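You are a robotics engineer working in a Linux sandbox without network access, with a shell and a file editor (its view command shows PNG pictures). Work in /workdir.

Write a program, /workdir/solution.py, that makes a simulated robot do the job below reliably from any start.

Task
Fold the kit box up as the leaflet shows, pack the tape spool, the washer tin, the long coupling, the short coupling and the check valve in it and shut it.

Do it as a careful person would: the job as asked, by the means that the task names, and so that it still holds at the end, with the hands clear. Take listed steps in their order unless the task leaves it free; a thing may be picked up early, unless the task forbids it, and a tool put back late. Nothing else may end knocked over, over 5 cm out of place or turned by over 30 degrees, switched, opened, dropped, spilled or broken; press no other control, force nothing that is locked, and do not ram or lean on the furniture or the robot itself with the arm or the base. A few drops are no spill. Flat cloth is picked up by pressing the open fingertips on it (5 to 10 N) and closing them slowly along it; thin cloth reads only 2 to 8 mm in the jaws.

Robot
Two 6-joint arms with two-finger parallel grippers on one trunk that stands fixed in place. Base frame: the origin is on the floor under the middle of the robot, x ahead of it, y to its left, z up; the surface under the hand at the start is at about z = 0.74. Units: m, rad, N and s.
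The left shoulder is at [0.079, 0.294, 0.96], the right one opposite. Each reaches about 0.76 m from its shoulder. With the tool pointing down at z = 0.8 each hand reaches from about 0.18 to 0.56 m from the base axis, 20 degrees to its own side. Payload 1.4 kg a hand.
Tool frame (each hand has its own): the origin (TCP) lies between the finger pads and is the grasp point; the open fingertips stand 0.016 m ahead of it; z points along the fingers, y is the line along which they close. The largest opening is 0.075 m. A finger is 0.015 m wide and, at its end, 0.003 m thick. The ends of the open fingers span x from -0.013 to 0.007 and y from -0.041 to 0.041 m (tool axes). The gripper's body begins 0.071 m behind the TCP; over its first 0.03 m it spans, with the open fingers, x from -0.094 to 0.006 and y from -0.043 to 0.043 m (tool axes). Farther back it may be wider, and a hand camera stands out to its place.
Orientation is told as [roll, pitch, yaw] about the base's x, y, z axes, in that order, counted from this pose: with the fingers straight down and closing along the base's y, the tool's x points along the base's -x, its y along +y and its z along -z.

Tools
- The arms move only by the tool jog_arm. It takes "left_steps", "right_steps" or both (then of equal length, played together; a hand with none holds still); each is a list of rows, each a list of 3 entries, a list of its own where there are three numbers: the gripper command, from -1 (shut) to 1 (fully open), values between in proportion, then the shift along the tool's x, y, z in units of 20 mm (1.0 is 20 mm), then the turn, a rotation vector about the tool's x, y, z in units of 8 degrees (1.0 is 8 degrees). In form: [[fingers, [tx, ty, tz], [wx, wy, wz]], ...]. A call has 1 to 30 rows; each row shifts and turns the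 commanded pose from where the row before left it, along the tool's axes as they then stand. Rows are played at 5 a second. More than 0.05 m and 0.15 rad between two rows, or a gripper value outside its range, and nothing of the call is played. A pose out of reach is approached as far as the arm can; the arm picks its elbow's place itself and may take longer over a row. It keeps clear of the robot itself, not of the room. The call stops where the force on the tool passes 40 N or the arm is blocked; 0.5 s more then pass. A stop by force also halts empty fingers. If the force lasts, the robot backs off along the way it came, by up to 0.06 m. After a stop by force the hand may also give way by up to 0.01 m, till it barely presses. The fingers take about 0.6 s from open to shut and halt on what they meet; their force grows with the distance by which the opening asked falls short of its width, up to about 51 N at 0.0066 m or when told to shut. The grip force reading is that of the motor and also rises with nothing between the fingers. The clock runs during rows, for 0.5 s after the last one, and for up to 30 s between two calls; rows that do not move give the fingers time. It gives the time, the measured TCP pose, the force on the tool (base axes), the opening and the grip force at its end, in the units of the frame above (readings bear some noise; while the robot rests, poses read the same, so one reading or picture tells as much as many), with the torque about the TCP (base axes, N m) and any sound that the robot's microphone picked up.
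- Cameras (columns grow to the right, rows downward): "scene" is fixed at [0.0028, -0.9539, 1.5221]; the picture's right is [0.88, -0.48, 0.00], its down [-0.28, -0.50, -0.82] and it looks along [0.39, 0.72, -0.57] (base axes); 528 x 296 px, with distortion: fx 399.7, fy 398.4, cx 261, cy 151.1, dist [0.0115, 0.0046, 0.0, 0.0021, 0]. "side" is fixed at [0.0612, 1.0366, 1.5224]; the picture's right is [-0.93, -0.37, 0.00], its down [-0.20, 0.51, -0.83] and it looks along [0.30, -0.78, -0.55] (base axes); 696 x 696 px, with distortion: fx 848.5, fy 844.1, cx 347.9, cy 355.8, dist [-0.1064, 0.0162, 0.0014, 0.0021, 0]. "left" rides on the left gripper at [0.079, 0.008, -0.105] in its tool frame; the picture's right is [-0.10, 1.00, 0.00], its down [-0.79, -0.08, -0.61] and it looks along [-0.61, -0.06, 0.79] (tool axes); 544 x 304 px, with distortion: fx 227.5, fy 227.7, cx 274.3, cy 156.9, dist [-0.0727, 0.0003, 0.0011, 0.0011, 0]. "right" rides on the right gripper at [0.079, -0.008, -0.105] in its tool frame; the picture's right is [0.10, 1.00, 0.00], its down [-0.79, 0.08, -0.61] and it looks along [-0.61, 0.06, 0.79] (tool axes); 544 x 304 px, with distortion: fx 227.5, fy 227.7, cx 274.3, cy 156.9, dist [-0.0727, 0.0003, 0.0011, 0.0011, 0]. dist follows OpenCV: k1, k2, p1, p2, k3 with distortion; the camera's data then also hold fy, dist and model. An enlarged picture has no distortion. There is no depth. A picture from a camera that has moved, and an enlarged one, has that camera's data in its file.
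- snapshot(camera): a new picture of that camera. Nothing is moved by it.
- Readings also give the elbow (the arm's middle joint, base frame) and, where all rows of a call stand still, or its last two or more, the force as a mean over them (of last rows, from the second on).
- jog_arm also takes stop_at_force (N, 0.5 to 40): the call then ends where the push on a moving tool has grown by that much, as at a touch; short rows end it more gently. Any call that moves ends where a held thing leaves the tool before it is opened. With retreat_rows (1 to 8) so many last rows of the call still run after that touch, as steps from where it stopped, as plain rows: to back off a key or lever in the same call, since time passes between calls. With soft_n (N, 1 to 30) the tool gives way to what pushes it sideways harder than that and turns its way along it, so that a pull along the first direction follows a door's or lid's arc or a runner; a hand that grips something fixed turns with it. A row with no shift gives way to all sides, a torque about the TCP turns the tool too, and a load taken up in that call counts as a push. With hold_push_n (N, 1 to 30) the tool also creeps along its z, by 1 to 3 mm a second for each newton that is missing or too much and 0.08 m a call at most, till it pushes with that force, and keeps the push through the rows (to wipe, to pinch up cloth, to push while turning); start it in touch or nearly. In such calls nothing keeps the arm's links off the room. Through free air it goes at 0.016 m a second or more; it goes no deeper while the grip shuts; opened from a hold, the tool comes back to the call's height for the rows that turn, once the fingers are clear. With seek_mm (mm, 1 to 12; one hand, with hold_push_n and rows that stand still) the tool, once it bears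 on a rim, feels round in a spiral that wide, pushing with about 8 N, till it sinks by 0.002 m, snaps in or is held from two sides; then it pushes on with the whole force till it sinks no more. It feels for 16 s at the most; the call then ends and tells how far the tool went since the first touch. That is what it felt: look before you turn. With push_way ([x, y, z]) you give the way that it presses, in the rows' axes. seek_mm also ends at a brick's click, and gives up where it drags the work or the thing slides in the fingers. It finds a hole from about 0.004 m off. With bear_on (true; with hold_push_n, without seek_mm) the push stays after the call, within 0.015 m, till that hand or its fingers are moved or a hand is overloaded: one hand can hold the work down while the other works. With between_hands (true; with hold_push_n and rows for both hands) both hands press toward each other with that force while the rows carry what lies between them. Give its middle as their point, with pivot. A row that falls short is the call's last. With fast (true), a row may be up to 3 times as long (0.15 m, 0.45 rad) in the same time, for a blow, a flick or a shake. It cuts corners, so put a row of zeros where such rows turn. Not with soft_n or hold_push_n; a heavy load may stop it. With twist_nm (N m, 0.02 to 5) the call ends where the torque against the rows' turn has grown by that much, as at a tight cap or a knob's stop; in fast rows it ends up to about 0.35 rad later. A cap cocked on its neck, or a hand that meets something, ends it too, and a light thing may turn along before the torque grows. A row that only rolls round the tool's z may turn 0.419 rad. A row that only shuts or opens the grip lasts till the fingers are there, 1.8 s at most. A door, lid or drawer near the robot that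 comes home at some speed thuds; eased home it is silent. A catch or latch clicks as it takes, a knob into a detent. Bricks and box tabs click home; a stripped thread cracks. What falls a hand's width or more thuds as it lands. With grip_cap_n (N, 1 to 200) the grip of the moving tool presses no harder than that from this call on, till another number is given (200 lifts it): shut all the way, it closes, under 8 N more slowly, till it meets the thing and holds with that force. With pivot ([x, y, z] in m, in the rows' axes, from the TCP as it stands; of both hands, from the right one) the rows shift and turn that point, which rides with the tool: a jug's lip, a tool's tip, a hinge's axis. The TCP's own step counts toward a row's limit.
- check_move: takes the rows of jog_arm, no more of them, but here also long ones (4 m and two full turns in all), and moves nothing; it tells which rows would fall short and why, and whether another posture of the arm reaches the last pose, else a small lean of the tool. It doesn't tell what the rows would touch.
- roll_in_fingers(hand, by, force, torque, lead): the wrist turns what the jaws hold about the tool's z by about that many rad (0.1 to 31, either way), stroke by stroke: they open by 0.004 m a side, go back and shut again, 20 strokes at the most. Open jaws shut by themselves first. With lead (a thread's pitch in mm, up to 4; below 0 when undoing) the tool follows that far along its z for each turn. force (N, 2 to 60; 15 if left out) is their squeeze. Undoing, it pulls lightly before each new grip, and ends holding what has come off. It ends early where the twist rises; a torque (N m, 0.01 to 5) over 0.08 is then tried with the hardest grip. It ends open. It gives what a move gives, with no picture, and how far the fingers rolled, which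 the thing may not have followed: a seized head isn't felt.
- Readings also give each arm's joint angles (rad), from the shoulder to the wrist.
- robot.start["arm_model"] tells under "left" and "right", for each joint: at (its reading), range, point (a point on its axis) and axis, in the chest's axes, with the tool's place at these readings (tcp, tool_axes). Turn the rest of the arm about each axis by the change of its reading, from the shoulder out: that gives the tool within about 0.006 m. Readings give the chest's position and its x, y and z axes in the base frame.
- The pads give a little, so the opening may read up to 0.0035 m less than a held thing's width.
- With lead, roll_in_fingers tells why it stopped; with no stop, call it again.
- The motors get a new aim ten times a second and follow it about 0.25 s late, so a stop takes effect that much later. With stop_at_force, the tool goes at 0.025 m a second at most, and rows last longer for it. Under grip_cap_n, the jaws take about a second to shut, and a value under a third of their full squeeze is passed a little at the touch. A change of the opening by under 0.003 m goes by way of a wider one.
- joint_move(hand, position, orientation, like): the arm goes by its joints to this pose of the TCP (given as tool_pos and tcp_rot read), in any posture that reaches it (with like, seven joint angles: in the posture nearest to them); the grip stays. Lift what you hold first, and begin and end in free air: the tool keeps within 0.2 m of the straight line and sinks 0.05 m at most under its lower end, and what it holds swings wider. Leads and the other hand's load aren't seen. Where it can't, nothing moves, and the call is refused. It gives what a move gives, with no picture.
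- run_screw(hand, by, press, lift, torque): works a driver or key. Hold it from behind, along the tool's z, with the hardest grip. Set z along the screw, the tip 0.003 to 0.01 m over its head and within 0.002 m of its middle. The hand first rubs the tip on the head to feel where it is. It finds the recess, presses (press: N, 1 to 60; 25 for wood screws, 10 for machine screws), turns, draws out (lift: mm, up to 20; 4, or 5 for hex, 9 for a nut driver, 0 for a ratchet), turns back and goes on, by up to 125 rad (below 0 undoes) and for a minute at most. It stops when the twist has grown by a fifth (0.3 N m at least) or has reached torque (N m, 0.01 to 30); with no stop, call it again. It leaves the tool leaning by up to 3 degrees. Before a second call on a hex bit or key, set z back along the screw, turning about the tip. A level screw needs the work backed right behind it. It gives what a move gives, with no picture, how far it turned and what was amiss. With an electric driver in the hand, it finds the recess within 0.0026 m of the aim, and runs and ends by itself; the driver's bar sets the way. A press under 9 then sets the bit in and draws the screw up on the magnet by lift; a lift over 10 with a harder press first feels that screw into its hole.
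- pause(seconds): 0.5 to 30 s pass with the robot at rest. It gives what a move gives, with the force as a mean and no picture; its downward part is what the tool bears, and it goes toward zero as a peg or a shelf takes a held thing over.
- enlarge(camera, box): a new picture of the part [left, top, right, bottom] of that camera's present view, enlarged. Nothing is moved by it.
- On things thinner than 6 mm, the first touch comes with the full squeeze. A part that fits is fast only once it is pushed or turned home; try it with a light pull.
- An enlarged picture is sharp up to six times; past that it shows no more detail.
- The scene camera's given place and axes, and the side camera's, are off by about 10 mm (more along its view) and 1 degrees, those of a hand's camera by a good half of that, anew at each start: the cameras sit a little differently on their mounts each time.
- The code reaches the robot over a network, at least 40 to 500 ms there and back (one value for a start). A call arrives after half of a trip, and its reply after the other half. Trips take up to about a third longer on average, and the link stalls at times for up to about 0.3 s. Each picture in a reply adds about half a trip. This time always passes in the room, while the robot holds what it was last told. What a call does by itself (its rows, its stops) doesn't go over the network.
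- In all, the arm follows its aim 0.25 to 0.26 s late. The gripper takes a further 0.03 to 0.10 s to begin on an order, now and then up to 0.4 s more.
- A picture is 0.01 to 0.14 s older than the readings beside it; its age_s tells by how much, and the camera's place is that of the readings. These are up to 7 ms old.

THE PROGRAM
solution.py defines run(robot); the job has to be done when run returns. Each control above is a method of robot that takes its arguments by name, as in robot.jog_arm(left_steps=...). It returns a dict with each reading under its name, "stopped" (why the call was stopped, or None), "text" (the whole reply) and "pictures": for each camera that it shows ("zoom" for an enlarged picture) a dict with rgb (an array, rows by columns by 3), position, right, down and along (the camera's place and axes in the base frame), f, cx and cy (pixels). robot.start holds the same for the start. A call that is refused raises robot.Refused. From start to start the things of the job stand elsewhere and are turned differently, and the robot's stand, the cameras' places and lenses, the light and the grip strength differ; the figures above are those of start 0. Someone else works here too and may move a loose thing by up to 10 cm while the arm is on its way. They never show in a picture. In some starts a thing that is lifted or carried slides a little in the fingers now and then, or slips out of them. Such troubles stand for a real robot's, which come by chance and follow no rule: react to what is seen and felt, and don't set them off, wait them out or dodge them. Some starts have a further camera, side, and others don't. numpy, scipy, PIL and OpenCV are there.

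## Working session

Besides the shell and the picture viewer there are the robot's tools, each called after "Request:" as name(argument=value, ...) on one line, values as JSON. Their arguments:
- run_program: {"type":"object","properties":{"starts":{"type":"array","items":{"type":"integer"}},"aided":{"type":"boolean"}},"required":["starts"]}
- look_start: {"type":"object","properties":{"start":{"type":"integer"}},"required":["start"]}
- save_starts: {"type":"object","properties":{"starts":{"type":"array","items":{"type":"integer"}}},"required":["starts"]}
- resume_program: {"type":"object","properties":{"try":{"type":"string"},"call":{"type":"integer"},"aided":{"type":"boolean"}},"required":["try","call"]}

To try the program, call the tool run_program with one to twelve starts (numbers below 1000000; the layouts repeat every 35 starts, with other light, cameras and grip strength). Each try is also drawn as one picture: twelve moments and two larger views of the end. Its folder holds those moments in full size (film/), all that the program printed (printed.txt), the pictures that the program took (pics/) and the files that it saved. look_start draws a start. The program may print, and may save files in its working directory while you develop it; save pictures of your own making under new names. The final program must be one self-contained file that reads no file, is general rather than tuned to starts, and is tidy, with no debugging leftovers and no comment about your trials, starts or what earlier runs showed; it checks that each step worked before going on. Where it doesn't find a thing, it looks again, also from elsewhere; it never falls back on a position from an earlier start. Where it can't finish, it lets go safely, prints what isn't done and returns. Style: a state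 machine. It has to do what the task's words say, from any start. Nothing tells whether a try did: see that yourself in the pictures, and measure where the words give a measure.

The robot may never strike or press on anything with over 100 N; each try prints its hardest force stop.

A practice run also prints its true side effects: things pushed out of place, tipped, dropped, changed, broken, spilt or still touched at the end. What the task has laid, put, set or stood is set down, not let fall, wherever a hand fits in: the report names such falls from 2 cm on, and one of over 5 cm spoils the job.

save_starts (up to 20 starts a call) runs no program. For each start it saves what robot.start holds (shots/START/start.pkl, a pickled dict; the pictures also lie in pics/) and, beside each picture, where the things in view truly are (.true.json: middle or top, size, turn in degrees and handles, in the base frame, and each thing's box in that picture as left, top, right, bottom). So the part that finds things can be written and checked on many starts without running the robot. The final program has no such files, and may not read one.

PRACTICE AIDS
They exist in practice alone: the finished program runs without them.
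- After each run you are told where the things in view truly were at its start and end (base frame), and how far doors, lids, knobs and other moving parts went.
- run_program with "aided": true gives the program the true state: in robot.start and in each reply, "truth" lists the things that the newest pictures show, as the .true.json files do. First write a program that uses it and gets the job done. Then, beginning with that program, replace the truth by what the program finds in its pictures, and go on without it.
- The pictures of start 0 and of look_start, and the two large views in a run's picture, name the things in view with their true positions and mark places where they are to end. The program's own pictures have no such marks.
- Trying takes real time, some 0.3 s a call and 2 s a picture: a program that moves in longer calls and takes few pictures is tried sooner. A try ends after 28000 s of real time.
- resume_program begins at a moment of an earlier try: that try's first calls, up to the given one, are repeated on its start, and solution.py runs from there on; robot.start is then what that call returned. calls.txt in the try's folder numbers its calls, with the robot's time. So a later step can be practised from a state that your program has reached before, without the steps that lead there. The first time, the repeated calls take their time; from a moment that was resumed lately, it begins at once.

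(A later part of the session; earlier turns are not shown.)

```bash
cd /workdir && wc dev/src/*.py && cat dev/src/1_motion.py
```

```text
   472   2402  21016 dev/src/1_motion.py
   342   2072  17188 dev/src/2_vision.py
   182   1114   9698 dev/src/2b_parts.py
   729   4416  39029 dev/src/3_job.py
   214    907   8991 dev/src/4_states.py
    78    653   5008 dev/src/9_dev.py
  2017  11564 100930 total
"""Fold the kit box, pack the five parts in it and shut it.

Lengths are in mm, angles in degrees unless they belong to joints, forces in N.
World axes are those of the robot's base, with z = 0 on the table top.
"""
import contextlib
import copy
import enum
import itertools
import re

import cv2
import numpy as np
from scipy.ndimage import map_coordinates
from scipy.spatial import cKDTree
from scipy.spatial.distance import cdist
from scipy.spatial.transform import Rotation

TABLE_HEIGHT = 740.0
UP = np.array([0.0, 0.0, 1.0])


class Setback(Exception):
    """A step went wrong; it may be tried again."""


class Dropped(Setback):
    """The carried part has left the fingers."""


# ---------------------------------------------------------------- geometry

def cos_sin(angle):
    return np.cos(np.radians(angle)), np.sin(np.radians(angle))


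def wrap(angle):
    return (angle + 180) % 360 - 180


def rotation(vector):
    """Rotation matrix of a rotation vector in radians."""
    return cv2.Rodrigues(np.asarray(vector, float))[0]


def rotation_vector(matrix):
    return Rotation.from_matrix(matrix).as_rotvec()


def spin(axis, angle):
    return rotation(np.radians(angle) * np.asarray(axis, float))


def pose(position=(0, 0, 0), axes=np.eye(3)):
    result = np.eye(4)
    result[:3, :3] = axes
    result[:3, 3] = position
    return result


def inverse(transform):
    axes = transform[:3, :3].T
    return pose(-axes @ transform[:3, 3], axes)


def apply(transform, points):
    return np.asarray(points, float) @ transform[:3, :3].T + transform[:3, 3]


def about(point, axis, angle):
    """A turn about the line through a point."""
    axes = spin(axis, angle)
    return pose(point - axes @ point, axes)


def nudge(six):
    """The transform of a shift (three values) and a rotation vector (three more)."""
    return pose(six[:3], rotation(six[3:]))


def difference(first, second):
    """The six values whose nudge leads from one pose to another."""
    step = inverse(first) @ second
    return np.r_[step[:3, 3], rotation_vector(step[:3, :3])]


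def straight(first, second, stride, twist):
    """Poses after the first up to the second, at most stride mm and twist rad apart."""
    six = difference(first, second)
    count = int(np.ceil(max(np.linalg.norm(six[:3]) / stride, np.linalg.norm(six[3:]) / twist, 1)))
    return [first @ nudge(six * (i + 1) / count) for i in range(count)]


def from_base(position):
    return 1000 * np.asarray(position, float) - TABLE_HEIGHT * UP


def camera_pose(raw):
    axes = np.transpose([raw["right"], raw["down"], raw["along"]])
    return pose(from_base(raw["position"]), rotation(rotation_vector(axes)))


# ---------------------------------------------------------------- the hand

TOOL_DOWN = np.diag([-1.0, 1.0, -1.0])
TIP = (-1.5, 0, 16)
FULL_OPENING = 75.0
FULL_GRIP = 200
TRUNK_FRONT = 178
TRUNK = np.array(list(itertools.product((0, 168), (-350, 350), (60, 160))), float)


def attitude(yaw, lean=0, tilt=0):
    """Tool axes. Lean moves the wrist toward the camera's side, tilt toward the tool's +y."""
    return spin(UP, yaw) @ TOOL_DOWN @ spin((1, 0, 0), tilt) @ spin((0, -1, 0), lean)


def hand_hulls(opening):
    """Convex pieces of the hand in tool axes; the camera comes last."""
    sections = [(-9, 3, 16), (-24, 7, -8), (-55, 17, -42), (-94, 23, -62), (-94, 23, -75)]
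    hulls = [[(x, side * (opening / 2 + y), z) for back, thickness, z in pair
              for x in (back, 6) for y in (0, thickness)]
             for side in (1, -1) for pair in zip(sections, sections[1:])]
    for block in (((-84, 6), (-50, 50), (-90, -71)), ((-73, -15), (-29, 29), (-195, -90)),
                  ((-15, 79), (-8, 8), (-133, -112)), ((69, 102), (-20, 20), (-130, -97))):
        hulls.append(list(itertools.product(*block)))
    return [np.array(hull, float) for hull in hulls]


def clear_of_trunk(tool):
    """The pose, shifted ahead as far as it takes to keep the hand off the robot's trunk."""
    nearest = apply(tool, np.vstack(hand_hulls(40)))[:, 0].min()
    return pose((max(0, TRUNK_FRONT + 4 - nearest), 0, 0)) @ tool


class Aim:
    """A wanted tool pose, the wrench to exert there, and the opening (None keeps it)."""

    def __init__(self, tool, wrench=np.zeros(6), opening=None):
        self.tool, self.wrench, self.opening = tool, wrench, opening


class Frame:
    """Axes on the table. With mirror -1, y is reversed and all aims come out mirrored."""

    def __init__(self, x=0.0, y=0.0, yaw=0.0, mirror=1):
        self.x, self.y, self.yaw, self.mirror = x, y, yaw, mirror

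    @property
    def transform(self):
        return pose((self.x, self.y, 0), spin(UP, self.yaw) * (1, self.mirror, 1))

    def world(self, points):
        return apply(self.transform, points)

    def local(self, points):
        return apply(inverse(self.transform), points)

    def aim(self, point, axes, by=TIP, force=(0, 0, 0), force_at=None, torque=(0, 0, 0),
            opening=None):
        """Put the tool's point `by` on `point`; axes is a matrix or (yaw, lean, tilt)."""
        own, flip = self.transform[:3, :3], np.array([1, self.mirror, 1])
        axes = own @ (attitude(*axes) if np.ndim(axes) == 1 else axes) * flip
        force = own @ force
        lever = axes @ (flip * (by if force_at is None else force_at)) / 1000
        wrench = np.r_[force, np.cross(lever, force) + self.mirror * own @ torque]
        return Aim(pose(self.world(point) - axes @ (flip * by), axes), wrench, opening)


# ---------------------------------------------------------------- the arms

JOINTS = [0, 1, 3, 4, 5, 6]
STIFFNESS = np.array([80.0, 80, 80, 10, 10, 10])                # N m per rad
FRICTION_LAG = np.array([6, 6.5, 6.5, 21, 18, 16]) / 1000       # rad
LOADED_LAG = np.array([0, 2.1, 2.3, 3, 3, 0]) / 1000            # rad per N m borne
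DROOP = np.array([0, -0.42, 0, -3, 0, 0]) / 1000                # rad per N m of weight
FLEX = np.array([0, 0.5, 1, 6, 9, 0]) / 1000                    # the same, unseen by the motors
BACKLASH = np.array([2, 1.5, 0.5, 1.5, 3, 2]) / 1000            # rad
LONGEST_LEAD = 118                                              # of the command over the tool


class Arm:
    """Kinematics, calibration and command state of one soft arm."""

    def __init__(self, name, start):
        model = start["arm_model"][name]
        chest = from_base(start["chest position"]).round()
        self.name = name
        self.side = 1 if name == "left" else -1
        self.zero = np.array(model["at"])[JOINTS]
        self.limits = np.array(model["range"])[JOINTS]
        self.points = 1000 * np.array(model["point"])[JOINTS] + chest
        self.axes = np.array(model["axis"])[JOINTS]
        self.axes /= np.linalg.norm(self.axes, axis=1)[:, None]
        self.tool_at_zero = pose(1000 * np.array(model["tcp"]) + chest,
                                 rotation(rotation_vector(np.transpose(model["tool_axes"]))))
        self.offsets = np.zeros(6)          # true minus read joint angles
        self.footing = np.eye(4)            # true place of the whole arm
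        self.heading = np.zeros(6)          # the way that each joint last turned
        self.adrift = False                 # after a move fell short, the command is uncertain
        self.read(start)
        self.stated_mount = inverse(self.reported) @ camera_pose(start["pictures"][name])
        self.mount = self.stated_mount      # of the camera on the hand
        self.opening = self.gap
        self.resume()

    def forward(self, joints):
        """Tool pose, Jacobian (m and rad) and joint points."""
        turned, shifted, axes, points = np.eye(3), np.zeros(3), [], []
        for axis, point, angle in zip(self.axes, self.points, joints - self.zero):
            axes.append(turned @ axis)
            points.append(turned @ point + shifted)
            turned = turned @ rotation(axis * angle)
            shifted = points[-1] - turned @ point
        tool = pose(shifted, turned) @ self.tool_at_zero
        axes, points = np.array(axes), np.array(points)
        return tool, np.vstack([np.cross(axes, tool[:3, 3] - points).T / 1000, axes.T]), points

    def solve(self, tool, joints=None):
        """Joint angles nearest to a tool pose, and whether they reach it."""
        if joints is None:
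            wrist = apply(tool, (-44, 0, -190)) - self.points[0]
            azimuth = np.arctan2(wrist[1], wrist[0])
            yaw = np.arctan2(-tool[1, 0] - tool[0, 1], tool[1, 1] - tool[0, 0])
            roll = np.radians(wrap(np.degrees(yaw - azimuth)))
            joints = np.array([-self.side * azimuth, 0.6, 1.6, 0.8, 1.57, self.side * roll])
        for _ in range(25):
            reached, jacobian, _ = self.forward(joints)
            miss = np.r_[(tool - reached)[:3, 3] / 1000,
                         rotation_vector(tool[:3, :3] @ reached[:3, :3].T)]
            if np.abs(miss).max() < 1e-6:
                break
            step = np.linalg.solve(jacobian.T @ jacobian + 1e-5 * np.eye(6), jacobian.T @ miss)
            joints = np.clip(joints + step / max(1, np.abs(step).max() / 0.3), *self.limits.T)
        return joints, np.abs(miss).max() < 2e-3

    def leeway(self, aim):
        """How far (rad) the joints stay from their limits; below 0 if the aim can't be taken."""
        joints, reached = self.readings_for(aim.tool)
        hand = apply(aim.tool, np.vstack(hand_hulls(aim.opening or 0)))
        if not reached or hand[hand[:, 2] < 200, 0].min(initial=np.inf) < TRUNK_FRONT:
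            return -1
        return min((joints - self.limits[:, 0] - (0, 0, 0.3, 0, 0, 0)).min(),
                   (self.limits[:, 1] - joints).min())

    def weight(self, joints):
        """Torque of gravity on each joint."""
        tool, jacobian, points = self.forward(joints)
        masses = [0, 1.4, 1.0, 0.45, 0.4, 0.7]
        centres = np.vstack([(points[:4] + points[1:5]) / 2, points[5], apply(tool, (-40, 0, -95))])
        moments = [masses[i:] @ (centres[i:] - points[i]) for i in range(6)]
        return (jacobian[3:].T * np.cross(moments, -0.00981 * UP)).sum(axis=1)

    def misreading(self, joints):
        return self.offsets + FLEX * self.weight(joints)

    def true_pose(self, joints):
        """Where the tool truly is when the motors read these angles."""
        return self.footing @ self.forward(joints + self.misreading(joints))[0]

    def readings_for(self, tool, near=None):
        """The readings at which the tool truly has a pose, and whether it can."""
        tool = inverse(self.footing) @ tool
        near = self.solve(tool)[0] if near is None else near
        misreading = self.misreading(near)
        joints, reached = self.solve(tool, near + misreading)
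        return joints - misreading, reached

    def read(self, reply):
        """Take in the readings of a reply."""
        turned = Rotation.from_euler("xyz", reply[self.name + "_tcp_rot"]).as_matrix()
        self.joints = np.array(reply[self.name + "_joint angles"])[JOINTS]
        self.report(pose(from_base(reply[self.name + "_tool_pos"]), turned @ TOOL_DOWN))
        self.gap = 1000 * reply[self.name + "_opening"]
        self.squeeze = reply[self.name + "_gripper_force"]

    def report(self, reported):
        """Work out the true tool pose from the one that the motors report."""
        self.reported = reported
        self.joints = self.solve(reported, self.joints)[0] - BACKLASH * self.heading
        self.tool = self.true_pose(self.joints)

    def resume(self):
        """Go on from the measured pose, as the controller does after a stop."""
        self.command = self.reported
        self.wrench, self.trim = np.zeros(6), np.zeros(6)
        self.wanted = self.joints

    @property
    def target(self):
        """The true pose that was last aimed at."""
        return self.true_pose(self.wanted)

    def lead(self, joints, wrench):
        """How far the command must lead the joints to beat friction and exert a wrench."""
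        jacobian, weight = self.forward(joints)[1], self.weight(joints)
        torque = jacobian.T @ wrench
        torque /= max(1, 1000 * np.linalg.norm(jacobian[:3] @ (torque / STIFFNESS)) / LONGEST_LEAD)
        lag = FRICTION_LAG + LOADED_LAG * np.abs(weight - torque)
        return (lag + BACKLASH) * self.heading + self.trim + DROOP * weight + torque / STIFFNESS

    def steer(self, way, least):
        """Note which joints are to turn by more than `least`, and which way."""
        heading = np.where(np.abs(way) > least, np.sign(way), self.heading)
        self.trim, self.heading = self.trim * (heading == self.heading), heading

    def plan(self, aims, stride, twist):
        """Commands (pose, opening), one a row, that take the tool through the aims."""
        rows, command = [], self.command
        for aim in aims:
            path = straight(self.target, aim.tool, stride, twist)
            if aim.opening is not None:
                self.opening = aim.opening
            for tool, wrench in zip(path, np.linspace(self.wrench, aim.wrench, len(path) + 1)[1:]):
                joints, reached = self.readings_for(tool, self.wanted)
                if not reached:
                    raise Setback(f"the {self.name} hand can't reach {tool[:3, 3].round()}")
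                self.steer(joints - self.wanted, 3e-4)
                stops = [(joints, wrench)] if rows else [(self.wanted, self.wrench), (joints, wrench)]
                for self.wanted, self.wrench in stops:
                    ahead = self.forward(np.clip(self.wanted + self.lead(self.wanted, self.wrench),
                                                 *(self.limits + (0.025, -0.025)).T))[0]
                    rows += [(step, self.opening) for step in straight(command, ahead, 45, 0.14)]
                    command = ahead
        return rows + rows[-1:]


class Driver:
    """Plays planned moves on the robot and keeps both arms' readings current."""

    def __init__(self, robot, obstacles):
        self.robot = robot
        self.obstacles = obstacles          # gives points on all that stands on the table
        self.arms = [Arm(name, robot.start) for name in ("left", "right")]
        self.clicks = 0

    def other(self, arm):
        return self.arms[arm is self.arms[0]]

    def call(self, control, **arguments):
        try:
            reply = getattr(self.robot, control)(**arguments)
        except self.robot.Refused as refusal:
            raise Setback(f"{control} was refused: {refusal}") from None
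        self.clicks += sum(line.count("click") for line in reply["text"].split("\n")
                           if "heard" in line)
        return reply

    def move(self, ways, stride=20, twist=None, grip=None, carrying=False):
        """Take each arm through its list of aims; stride and twist are per row."""
        twist = twist or min(0.1, stride / 125)
        before = {arm: dict(vars(arm)) for arm in ways}
        try:
            plans = {arm: arm.plan(aims, stride, twist) for arm, aims in ways.items()}
        except Setback:
            for arm in ways:
                vars(arm).update(before[arm])
            raise
        stops = 0
        while any(plans.values()):
            count = min(30, max(map(len, plans.values())))
            row = self.play(plans, count, grip)
            if row is None:
                plans = {arm: rows[count:] or rows[:0] for arm, rows in plans.items()}
                continue
            stops += 1
            if carrying or stops > 3:
                for arm in self.arms:
                    arm.resume()
                raise (Dropped if carrying else Setback)("a move was stopped")
            plans = self.rejoin(plans, row)

    def play(self, plans, count, grip):
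        """Play the first rows of the plans; returns the row of a stop, or None."""
        arguments = {} if grip is None else {"grip_cap_n": grip}
        commands = {arm: [arm.command] for arm in plans}
        for arm, rows in plans.items():
            steps = []
            for command, opening in (rows + (rows[-1:] or [(arm.command, arm.opening)]) * count)[:count]:
                six = difference(commands[arm][-1], command)
                commands[arm].append(command)
                steps.append([float(np.clip(2 * opening / FULL_OPENING - 1, -1, 1)),
                              (six[:3] / 20).tolist(), (np.degrees(six[3:]) / 8).tolist()])
            arguments[arm.name + "_steps"] = steps
        reply = self.call("jog_arm", **arguments)
        for arm in self.arms:
            arm.read(reply)
        if reply["stopped"]:
            stop = re.search(r"stopped in row (\d+)", reply["text"])
            for arm in plans:
                arm.command = commands[arm][-1]
            return int(stop[1]) if stop else count
        short = re.search(r"out of reach.*?row (\d+)", reply["text"])
        for arm in plans:
            arm.command = commands[arm][int(short[1]) if short else -1]
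            arm.adrift |= bool(short)
        if short:
            raise Setback("a move fell short")
        return None

    def anchor(self, arm):
        """In free air, give the controller the command anew, as an absolute pose."""
        reply = self.call(
            "joint_move", hand=arm.name, like=np.insert(arm.joints, 2, 0).tolist(),
            position=((arm.command[:3, 3] + TABLE_HEIGHT * UP) / 1000).tolist(),
            orientation=Rotation.from_matrix(arm.command[:3, :3] @ TOOL_DOWN).as_euler("xyz").tolist())
        arm.read(reply)
        arm.adrift = False

    def rejoin(self, plans, row):
        """A stop slackens both arms: plans that lead back to their commands and go on."""
        rests, joins = {}, {}
        for arm in self.arms:
            rows = plans.get(arm) or [(arm.command, arm.opening)]
            rests[arm] = rows[min(row, len(rows) - 1):]
            arm.command = arm.reported
            joins[arm] = straight(arm.command, rests[arm][0][0], 30, 0.1)
        count = max(map(len, joins.values()))
        return {arm: [(command, rests[arm][0][1]) for command in
                      [arm.command] * (count - len(joins[arm])) + joins[arm]] + rests[arm]
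                for arm in self.arms}

    def go(self, arm, *aims, **manner):
        self.move({arm: aims}, **manner)

    def settle(self, arm):
        """In free air, adjust the command until the fingertips are where they were sent."""
        for _ in range(4):
            if np.linalg.norm(apply(arm.tool, TIP) - apply(arm.target, TIP)) < 1.5:
                return
            miss = arm.wanted - arm.joints
            miss *= np.abs(miss) > np.array([2, 2, 2, 4, 5, 10]) / 1000
            arm.trim = arm.trim + np.clip(0.8 * miss, -0.012, 0.012)
            arm.steer(miss, 0)
            self.go(arm, Aim(arm.target))

    def lifts(self, tools, opening):
        """How far to raise each pose of a path so that it clears all obstacles in one arch."""
        points, corners, lifts = self.obstacles(), np.vstack(hand_hulls(opening)), []
        for hand in (apply(tool, corners) for tool in tools):
            beside = cdist(hand[:, :2], points[:, :2]) < 48
            lifts.append((points[:, 2] + 22 - hand[:, 2:])[beside].max(initial=0))
        return np.minimum(np.maximum.accumulate(lifts), np.maximum.accumulate(lifts[::-1])[::-1])

    def travel(self, arm, aim):
        """Swing through free air by way of the joints, no lower than the lower end."""
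        last, reached = arm.readings_for(aim.tool)
        if not reached:
            raise Setback(f"the {arm.name} hand can't reach {aim.tool[:3, 3].round()}")
        swing = last - arm.wanted
        if np.abs(swing).max() < 0.01 and aim.opening == arm.opening:
            return
        rows = max(np.abs(swing).max() / 0.09, np.linalg.norm((aim.tool - arm.target)[:3, 3]) / 28)
        tools = np.array([clear_of_trunk(arm.true_pose(arm.wanted + swing * (1 - np.cos(phase)) / 2))
                          for phase in np.linspace(0, np.pi, int(rows) + 3)[1:-1]])
        tools[:, 2, 3] = tools[:, 2, 3].clip(min(arm.target[2, 3], aim.tool[2, 3]))
        tools[:, 2, 3] += self.lifts(tools, arm.opening if aim.opening is None else aim.opening)
        self.move({arm: [Aim(tool, opening=aim.opening) for tool in tools] + [aim]}, 45, 0.14, FULL_GRIP)

    def photograph(self, arm):
        """A picture from the arm's hand camera."""
        raw = self.call("snapshot", camera=arm.name)["pictures"][arm.name]
        arm.report(camera_pose(raw) @ inverse(arm.stated_mount))
        other = self.other(arm)
        links = other.forward(other.joints)[2]
        cube = np.array(list(itertools.product((-38, 38), repeat=3)))
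        blockers = ([apply(arm.tool, hull) for hull in hand_hulls(arm.gap)[:-3]]
                    + [apply(other.tool, hull) for hull in hand_hulls(other.gap)]
                    + [np.vstack([links[i] + cube, links[i + 1] + cube]) for i in (2, 3, 4)]
                    + [TRUNK])
        return Picture(raw, arm.tool @ arm.mount, blockers)
```

```bash
cd /workdir && cat dev/src/3_job.py | head -420
```

```text
# ---------------------------------------------------------------- looking about

NEAR, FAR = -1, 1
SIDES = [("side", FAR), ("side", NEAR)]
EARS = [("ear", sx, sy) for sy in (-1, 1) for sx in (FAR, NEAR)]
WINGS = [("wing", NEAR), ("wing", FAR)]
ANY_HEADING = (None, *range(0, 360, 30))
# Fingertip places and attitudes of the left hand; the right hand takes their mirror images.
HOME = (330, 330, 170), (-45,)
OVERVIEW = (300, 260, 230), (0, -3)
TABLE_VIEWS = [((290, 300, 230), (0, -8)), ((400, 130, 210), (-10, 25)),
               ((430, 340, 200), (10, 25)), ((310, 440, 200), (20, -3, -10))]
# Attitudes and distances from which the flat blank is viewed.
BLANK_VIEWS = [(45, 5, 10, 330), (0, -5, -20, 300), (0, 0, 0, 280), (0, 0, 30, 330), (-45, 25, 0, 330),
               (-90, 0, 25, 310), (-100, 25, 0, 330), (-90, 0, -20, 310), (-60, 0, 0, 390)]


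class Bench:
    """What is known about the table, the box and the parts, and ways to find it out."""

    def __init__(self, robot):
        self.driver = Driver(robot, self.obstacles)
        self.parts = list_parts()
        self.box = None
        self.table_edge = None
        self.front = self.rear = None       # the arms on the front wall's and the lid's side
        self.searches = 0

    def obstacles(self):
        tops = [(*(part.place + part.extent * np.array(cos_sin(angle))), part.height)
                for part in self.parts if part.place is not None for angle in range(0, 360, 90)]
        return np.vstack([np.zeros((1, 3)), *tops, *([self.box.edges()] if self.box else [])])

    def go_home(self, arm):
        self.driver.travel(arm, Frame(mirror=arm.side).aim(*HOME, opening=0))

    def view_table(self, arm):
        """Pictures of the arm's half of the table; each search takes them from other places."""
        shift = np.array([(0, 0, 0), (25, -50, -30), (10, 45, -50)][self.searches % 3])
        for point, axes in TABLE_VIEWS:
            self.driver.travel(arm, Frame(mirror=arm.side).aim(point + shift, axes, opening=0))
            yield self.driver.photograph(arm)

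    def view_blank(self, arm):
        """Pictures of the blank from many sides."""
        frame = Frame(mirror=arm.side)
        for *axes, distance in BLANK_VIEWS:
            spot = self.box.world((0, 60, 0)) if self.box else (430, 0, 0)
            aim = frame.aim(frame.local(spot), axes, opening=0,
                            by=np.array([79 - 0.37 * distance, 0, 0.93 * distance - 105]))
            for _ in range(20):
                if arm.leeway(aim) > 0.12 and apply(aim.tool, np.vstack(hand_hulls(0)))[:, 0].max() < 560:
                    self.driver.travel(arm, aim)
                    yield self.driver.photograph(arm)
                    break
                aim.tool[:3, 3] += 0.12 * (frame.world((340, 150, 150)) - aim.tool[:3, 3])

    def survey(self):
        """Find the blank, calibrate both arms on it, and find the table's edge and the parts."""
        arms, views, shots = self.driver.arms, [], []
        self.box = None
        for arm in sorted(arms, key=lambda arm: -arm.side * arm.tool[1, 3]):
            self.go_home(arm)
        for arm in arms:
            for number, picture in enumerate(itertools.chain(self.view_table(arm), self.view_blank(arm))):
                shots.append((arm, arm.joints, picture, number < len(TABLE_VIEWS)))
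                blank, camera, information, fitting = max(
                    ((blank, *locate_camera(picture, blank)) for blank in search_blank(picture)),
                    key=lambda found: found[-1])
                if fitting > 0.75 and picture.silhouette(blank.solids())[picture.valid].sum() > 9000:
                    self.box = blank
                    views.append((arm, arm.joints, blank, camera, information))
            self.go_home(arm)
        self.searches += 1
        mirror = np.sign(sum(view[2].mirror for view in views))
        views = [view for view in views if view[2].mirror == mirror]
        if not views:
            raise Setback("the flat box isn't in sight")
        self.box, misfits = calibrate(arms, views)
        log('misfits', [(view[0].name[0], round(misfit, 1)) for view, misfit in zip(views, misfits)])
        if min(sum(view[0] is arm and misfit < 4 for view, misfit in zip(views, misfits)) for arm in arms) < 4:
            raise Setback("the views of the flat box disagree")
        self.rear, self.front = arms[::self.box.mirror]
        for arm, joints, picture, _ in shots:
            picture.camera = arm.true_pose(joints) @ arm.mount
        self.table_edge = find_table_edge([shot[2] for shot in shots])
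        self.note_parts([shot[2] for shot in shots if shot[3]], self.parts, (None,))

    def note_parts(self, pictures, parts, headings):
        """Record where the pictures show the parts."""
        taken = [part.place for part in self.parts if part not in parts and part.place is not None]
        found = find_parts(pictures, parts, headings, taken)
        for part in parts:
            part.place, part.heading = found.get(part, (None, None))

    def find_lost_parts(self):
        """Search the table, half by half, until the place of every part is known."""
        for headings in ((None,), ANY_HEADING, ANY_HEADING):
            for arm in self.driver.arms:
                lost = [part for part in self.parts if part.place is None]
                if not lost:
                    return
                self.go_home(self.driver.other(arm))
                self.note_parts(list(self.view_table(arm)), lost, headings)
            self.searches += 1
        lost = [part.name for part in self.parts if part.place is None]
        if lost:
            raise Setback("not found: " + ", ".join(lost))

    def take_station(self, arm):
        """Hover where the arm's camera sees its end of the box."""
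        box = self.box
        if abs(box.yaw) > 12 or abs(box.y * box.mirror + 70) > 130:
            aim = Frame(mirror=arm.side).aim(*OVERVIEW, opening=0)
        else:
            frame = Frame(np.clip(box.x, 340, 410), box.y, 0, box.mirror)
            aim = (frame.aim((-10, -125, 200), (80,), opening=0) if arm is self.front
                   else frame.aim((-10, 285, 215), (-80,), opening=0))
        self.driver.travel(arm, aim)

    def look(self, unsure=None):
        """Measure the box with both cameras; `unsure` gives ranges for hinges that have moved."""
        for arm in sorted(self.driver.arms, key=lambda arm: arm.side * arm.tool[1, 3]):
            self.take_station(arm)
        pictures = [self.driver.photograph(arm) for arm in self.driver.arms]
        if self.measure(pictures, unsure or {}, 0, 0.7):
            return
        for arm in self.driver.arms:
            self.driver.travel(arm, Frame(mirror=arm.side).aim(*OVERVIEW, opening=0))
        pictures += [self.driver.photograph(arm) for arm in self.driver.arms]
        if not self.measure(pictures, unsure or {}, 120, 0.45):
            raise Setback("the box doesn't look as it should")

    def measure(self, pictures, unsure, radius, least_fit):
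        box = search_box(pictures, self.box, unsure, radius)
        box, fitting = fit_box(pictures, box, [name for name in HINGES if box.angles[name] or name in unsure])
        note_fit(pictures, box, fitting)
        if fitting > least_fit:
            self.box = box
        return fitting > least_fit

    def glance(self, arm):
        """Refine the box's place as seen by a hand that is about to work on it."""
        picture = self.driver.photograph(arm)
        box, fitting = fit_box([picture], self.box, [], leeway=1.5)
        note_fit([picture], box, fitting)
        if fitting < 0.4:
            raise Setback("the box has moved")
        self.box = box


# ---------------------------------------------------------------- folding

class Folder(Bench):
    """The hand movements that fold the box. Places are given in the box's axes."""

    def slim(self, arm, lean=10, tilt=26):
        """An attitude that leaves the other hand the most room."""
        return (10, lean, -tilt) if arm is self.front else (-10, lean, tilt)

    def on_panel(self, panel, point, fingers, across, lean=0, **details):
        """An aim with the fingers in a panel's plane, one on each side of it."""
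        z, x = np.r_[fingers, 0], np.r_[across, 0]
        axes = panel[:3, :3] @ np.c_[x, np.cross(z, x), z] @ spin((0, -1, 0), lean)
        return self.box.aim(apply(panel, (*point, CARD / 2)), axes, **details)

    def felt(self, arm, point=TIP):
        """Where a point of the tool has got to, in the box's axes."""
        return self.box.local(apply(arm.tool, np.multiply(point, (1, self.box.mirror, 1))))

    def require_card(self, arm, what):
        if not 1 < arm.gap < 6:
            raise Setback(f"the {what} isn't in the fingers")

    @contextlib.contextmanager
    def holding_down(self, arm, spot, push):
        """Pin the box to the table with one hand's fingertips."""
        def aim(height, force=0):
            return box.aim((*spot, height), self.slim(arm), force=(0, 0, -force), opening=0)

        box = self.box
        self.driver.travel(arm, aim(90))
        self.driver.go(arm, aim(10))
        self.driver.go(arm, aim(3), aim(1, push / 2), aim(0, push), stride=4)
        yield
        self.driver.go(arm, aim(2, 6), aim(6), aim(100))

    def usual_place(self, y):
        """The box's x, y and yaw for most work; y is counted toward the lid's side."""
        return np.array([np.clip(self.table_edge + 92, 385, 398), y * self.box.mirror, 0.0])

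    def bring(self, y, least_x=0, most_x=np.inf, tolerance=15):
        """Slide the box square to the robot, to a y counted toward the lid's side."""
        goal = self.usual_place(y)
        goal[0] = np.clip(goal[0], least_x + 6, most_x - 6)
        for attempt in range(6):
            box = self.box
            if (np.abs(goal - (box.x, box.y, box.yaw)) < np.array([13, tolerance, 5]) * (1 + attempt / 4)).all() \
                    and least_x <= box.x <= most_x:
                return
            if box.angles["side", NEAR] > 60:
                self.carry_by_wall(goal)
            else:
                self.drag(goal)
            self.look()
        raise Setback("the box won't slide into place")

    def drag(self, goal):
        """Slide the flat blank toward a goal (x, y, yaw) under one fingertip of each hand."""
        def stage(share):
            moved = box.changed([], start + share * (goal - start))
            moved.x -= max(0, far_side(moved) - farthest)
            return moved

        def far_side(blank):
            return np.vstack(blank.solids())[:, 0].max()

        def fingertip(arm, share, height=0, push=0, sliding=False):
            spot, axes = touches[arm]
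            point = stage(share).world((*spot, height))
            way = (stage(share + 0.01).world((*spot, height)) - point) * (1, box.mirror, 1)
            force = push * (0.5 * sliding * way / (np.linalg.norm(way) + 0.02) - UP)
            return level.aim(level.local(point), axes, force=force, opening=0)

        def options(arm, share):
            for spot in itertools.product((0, -55, 55), (-160, -100, -30, 40, 100, 170, 240)):
                points = [stage(part).world((*spot, 30)) for part in (0, share)]
                if min(point[0] for point in points) > self.table_edge + 25:
                    for axes in (self.slim(arm, *slant) for slant in ((8, 12), (12, 22), (24, 16), (-5, 15))):
                        if all(arm.leeway(level.aim(level.local(point), axes)) > 0.2 for point in points):
                            yield spot, axes
                            break

        box, arms = self.box, (self.front, self.rear)
        start, level = np.array([box.x, box.y, box.yaw]), Frame(mirror=box.mirror)
        farthest = max(far_side(box), far_side(box.changed([], goal)))
        for share in (1, 0.5, 0.25):
            pairs = [pair for pair in itertools.product(*(options(arm, share) for arm in arms))
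                     if pair[1][0][1] - pair[0][0][1] >= 200]
            if pairs:
                break
        else:
            raise Setback("the blank is out of reach")
        touches = dict(zip(arms, min(pairs, key=lambda pair: np.abs(
            np.array([pair[0][0], pair[1][0]]) - [(0, -40), (0, 180)]).sum())))
        for arm in arms:
            self.driver.travel(arm, fingertip(arm, 0, 40))
        self.driver.move({arm: [fingertip(arm, 0, 8), fingertip(arm, 0, 3), fingertip(arm, 0, 2, 8)]
                          for arm in arms}, 8)
        count = int(np.abs((goal - start) * (1, 1, 3)).max() * share / 7) + 2
        self.driver.move({arm: [fingertip(arm, part, 2, 8, True) for part in np.linspace(0, share, count)]
                          + [fingertip(arm, share, 2, 5), fingertip(arm, share, 4)] for arm in arms})
        self.box = stage(share)
        self.driver.move({arm: [fingertip(arm, share, 40)] for arm in arms})

    def carry_by_wall(self, goal=None, tipping=0):
        """Grip the near wall and move the box to a goal (x, y, yaw).

        On the way it is tipped about the front (above 0) or back wall's crease, which bends
        that crease against the table.
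        """
        def aim(tip=0, height=0, **details):
            crease = about(np.array([0, -np.sign(tipping) * HALF_Y, CARD / 2]), (1, 0, 0), tip)
            return self.on_panel(pose(height * UP) @ crease @ fold(("side", NEAR), 90), (-116, -13), (1, 0),
                                 (0, 1 if arm is self.rear else -1), **details)

        driver, box = self.driver, self.box
        arm = self.rear if tipping < 0 or (not tipping and box.y * box.mirror > 30) else self.front
        self.go_home(driver.other(arm))
        driver.travel(arm, aim(0, 85, opening=50))
        driver.go(arm, aim())
        driver.go(arm, *[aim(opening=0)] * 4)
        self.require_card(arm, "side wall")
        if tipping:
            driver.go(arm, *[aim(tip, force=(0, 0, -3)) for tip in np.linspace(0, tipping, 7)[1:]])
            driver.go(arm, *[aim(tip) for tip in np.linspace(tipping, 0, 5)[1:]])
        if goal is not None:
            self.box = box.changed([], goal)
            driver.go(arm, aim(), stride=12)
        driver.go(arm, *[aim(opening=35)] * 3, aim(0, 100))

    def crease(self, arm, edge, inward, yaw, lean, opening):
        """Start a fold in a flat panel; returns whether the pinch held to the end.

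        One finger stands on the table at the panel's edge, the other pins the card behind the
        crease; they squeeze, and the hand tips over the inner finger.
        """
        def outer(gap):
            return np.array([TIP[0], -sign * gap / 2, TIP[2]])

        def inner(gap):
            return outer(-gap)

        def by_outer(height, tilt=-5, gap=opening, **details):
            return self.box.aim(np.r_[edge, height] - 4 * inward, (yaw, lean, sign * tilt), outer(gap), **details)

        def by_inner(tilt, gap, height=0, push=0, **details):
            return self.box.aim(pivot + height * UP, (yaw, lean, sign * tilt), inner(gap),
                                force=-push * UP, **details)

        driver, inward, push = self.driver, np.r_[inward, 0], 20
        sign = np.sign(attitude(yaw)[:, 1] @ inward)
        driver.travel(arm, by_outer(60, opening=opening))
        self.glance(arm)
        driver.go(arm, by_outer(22), by_outer(12), by_outer(8))
        driver.settle(arm)
        driver.go(arm, by_outer(0), by_outer(-0.5, force=-push / 2 * UP), by_outer(-1, force=-push * UP), stride=4)
        log('  table', self.felt(arm, outer(opening)))
        if self.felt(arm, outer(opening))[2] < -9:
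            self.table_edge = max(self.table_edge, self.box.world((*edge, 0))[0] + 20)
            raise Setback("the finger has missed the table")
        driver.go(arm, *[by_outer(-1, 6 * share - 5, opening - min(15, 30 * share), force=-push * UP,
                                  force_at=(0, sign * (80 * min(share, 0.75) - 33), TIP[2]),
                                  opening=opening - 30 * share) for share in np.arange(1, 10) / 9], grip=16)
        gap = arm.gap
        pivot = self.felt(arm, inner(gap))
        trace = [(round(arm.gap), round(arm.squeeze))]
        for tilt in range(3, 39, 7):
            driver.go(arm, by_inner(tilt, gap, push=push, opening=0), twist=0.04, grip=16 + tilt % 2 * 0.3)
            trace.append((round(arm.gap), round(arm.squeeze)))
            if arm.squeeze < 3:
                break
            pivot, gap = pivot - inward * (gap - arm.gap), arm.gap
        held = arm.squeeze >= 3
        log('  pinch', edge, held, trace)
        driver.go(arm, by_inner(tilt, gap, push=10, opening=gap + 5), by_inner(tilt, gap + 5, push=4),
                  by_inner(tilt, gap + 5, 10, opening=gap + 15), by_inner(10, gap, 70))
        return held

    def push_over(self, arm, name, along, axes, presses):
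        """Push a started panel upright with the shut fingers, then press it over.

        Each press is a list of (angle, force). The panel springs back by about 60 degrees.
        """
        def at_edge(angle, effort=1.0):
            cos, sin = cos_sin(angle)
            rise = max(0, 30 - angle / 3)
            push = effort * (2.7 + angle / 70) / cos_sin(90 - angle - rise)[0]
            return self.box.aim(hinge + width * (UP * sin - inward * cos) - UP * overlap - 3 * inward, axes, pad,
                                force=push * (np.array([inward, UP]).T @ cos_sin(rise)))

        def at_face(angle, radius, push=0):
            cos, sin = cos_sin(angle)
            normal = inward * sin + UP * cos
            return self.box.aim(hinge + radius * (UP * sin - inward * cos) - CARD / 2 * normal, axes, pad,
                                force=push * normal, opening=0)

        def outside(height):
            return self.box.aim(hinge - inward * (width * cos_sin(first)[0] + 14) + UP * height, axes, opening=0)

        def bearing():
            way = self.felt(arm, pad) - hinge
            return np.degrees(np.arctan2(way[2], -way @ inward)), np.hypot(way[2], way @ inward)

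        driver, (_, point, axis), first = self.driver, HINGES[name], min(self.box.angles[name], 75)
        width = WALL if name in SIDES else FLAP
        hinge, inward = np.r_[point + along * np.abs(axis), CARD / 2], np.cross(np.r_[axis, 0], UP)
        pad = TIP[0], 3 * np.sign(attitude(*axes)[:, 1] @ inward), TIP[2]
        overlap, radius = min(12, width * cos_sin(first)[1] - 2), width - 13
        driver.travel(arm, outside(85))
        driver.go(arm, outside(width * cos_sin(first)[1] - overlap))
        driver.settle(arm)
        if first < 70:
            driver.go(arm, at_edge(first, 0), at_edge(first, 0.5), at_edge(first), at_edge(first + 5, 1.2),
                      *map(at_edge, np.arange(first + 15, 75, 15)), stride=5)
            for effort in (1, 1.4, 1.8, 2.2):
                driver.go(arm, at_edge(80, effort), stride=8)
                log('  raised', name, bearing())
                if bearing()[0] > 62:
                    break
            if bearing()[0] < 62 or bearing()[0] > 95:
                driver.go(arm, outside(85))
                return
        for number, press in enumerate(presses):
            if number:
                driver.go(arm, at_face(60, 80), at_face(60, radius))
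                driver.settle(arm)
            driver.go(arm, *[at_face(angle, radius, push) for angle, push in press + press[-1:]], stride=10)
            angle, reach = bearing()
            log('  pressed', name, angle, reach)
            if reach > width + 8:       # the fingers have slipped over the edge
                driver.go(arm, Aim(arm.tool, arm.wrench / 3), Aim(arm.tool), at_face(120, 100))
                return
            driver.go(arm, *[at_face(angle, radius - back, push) for angle, back, push in (
                (160, 0, 4), (130, 3, 2), (105, 5, 1), (90, 5, 0), (70, 5, 0)) if angle <= press[-1][0]],
                at_face(70, 90), stride=8)

    def fold_ear(self, arm, name):
        """Grip an ear from above and bend it well past square, twice."""
        def aim(angle, height=0, outward=0, **details):
            return self.on_panel(pose((sx * outward, 0, height)) @ fold(name, 87, angle),
                                 (sx * 119, sy * (73 + radius)), (-sx, 0), (0, sx * sy), lean, **details)

        driver, (_, sx, sy) = self.driver, name
        lean, radius, first, outward = (15, 36, -15, 5) if sx == FAR else (0, 27, 14, 20)
        if self.box.angles[name] > 20:
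            first, outward = self.box.angles[name], 0
        while first < 26 and arm.leeway(aim(first, 55, outward)) < 0.03:
            first, outward = first + 3, outward + 1
        driver.travel(arm, aim(first, 55, outward, opening=72))
        driver.go(arm, aim(first, 0, outward))
        driver.go(arm, aim(first, 0, outward / 2, opening=30), *[aim(first, opening=0)] * 4, grip=30)
        log('  ear gap', arm.gap)
        driver.go(arm, *[aim(angle) for angle in (*range(25, 146, 15), 150, 130, 110, 90, 110, 130, 150)
                         if angle > first])
        self.require_card(arm, "ear")
        driver.go(arm, *[aim(angle) for angle in range(130, 75, -10)], *[aim(80, opening=35)] * 3,
                  aim(80, 55), grip=FULL_GRIP)
        self.box.angles[name] = 78

    def roll_front_wall(self):
        """Raise the front wall, roll the inner wall over the ears and squeeze its tabs home."""
        def aim(y, z, tilt=0, opening=0, force=(0, 0), **details):
            return self.box.aim((-30, y, z), (0, 22, tilt), (3, opening / 2, TIP[2]), force=(0, *force),
                                opening=opening, **details)

        def astride(y, z, tilt=0, opening=0, force=(0, 0), **details):
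            return self.box.aim((-30, y, z), (0, 22, tilt), (3, 0, TIP[2]), force=(0, *force),
                                opening=opening, **details)
```

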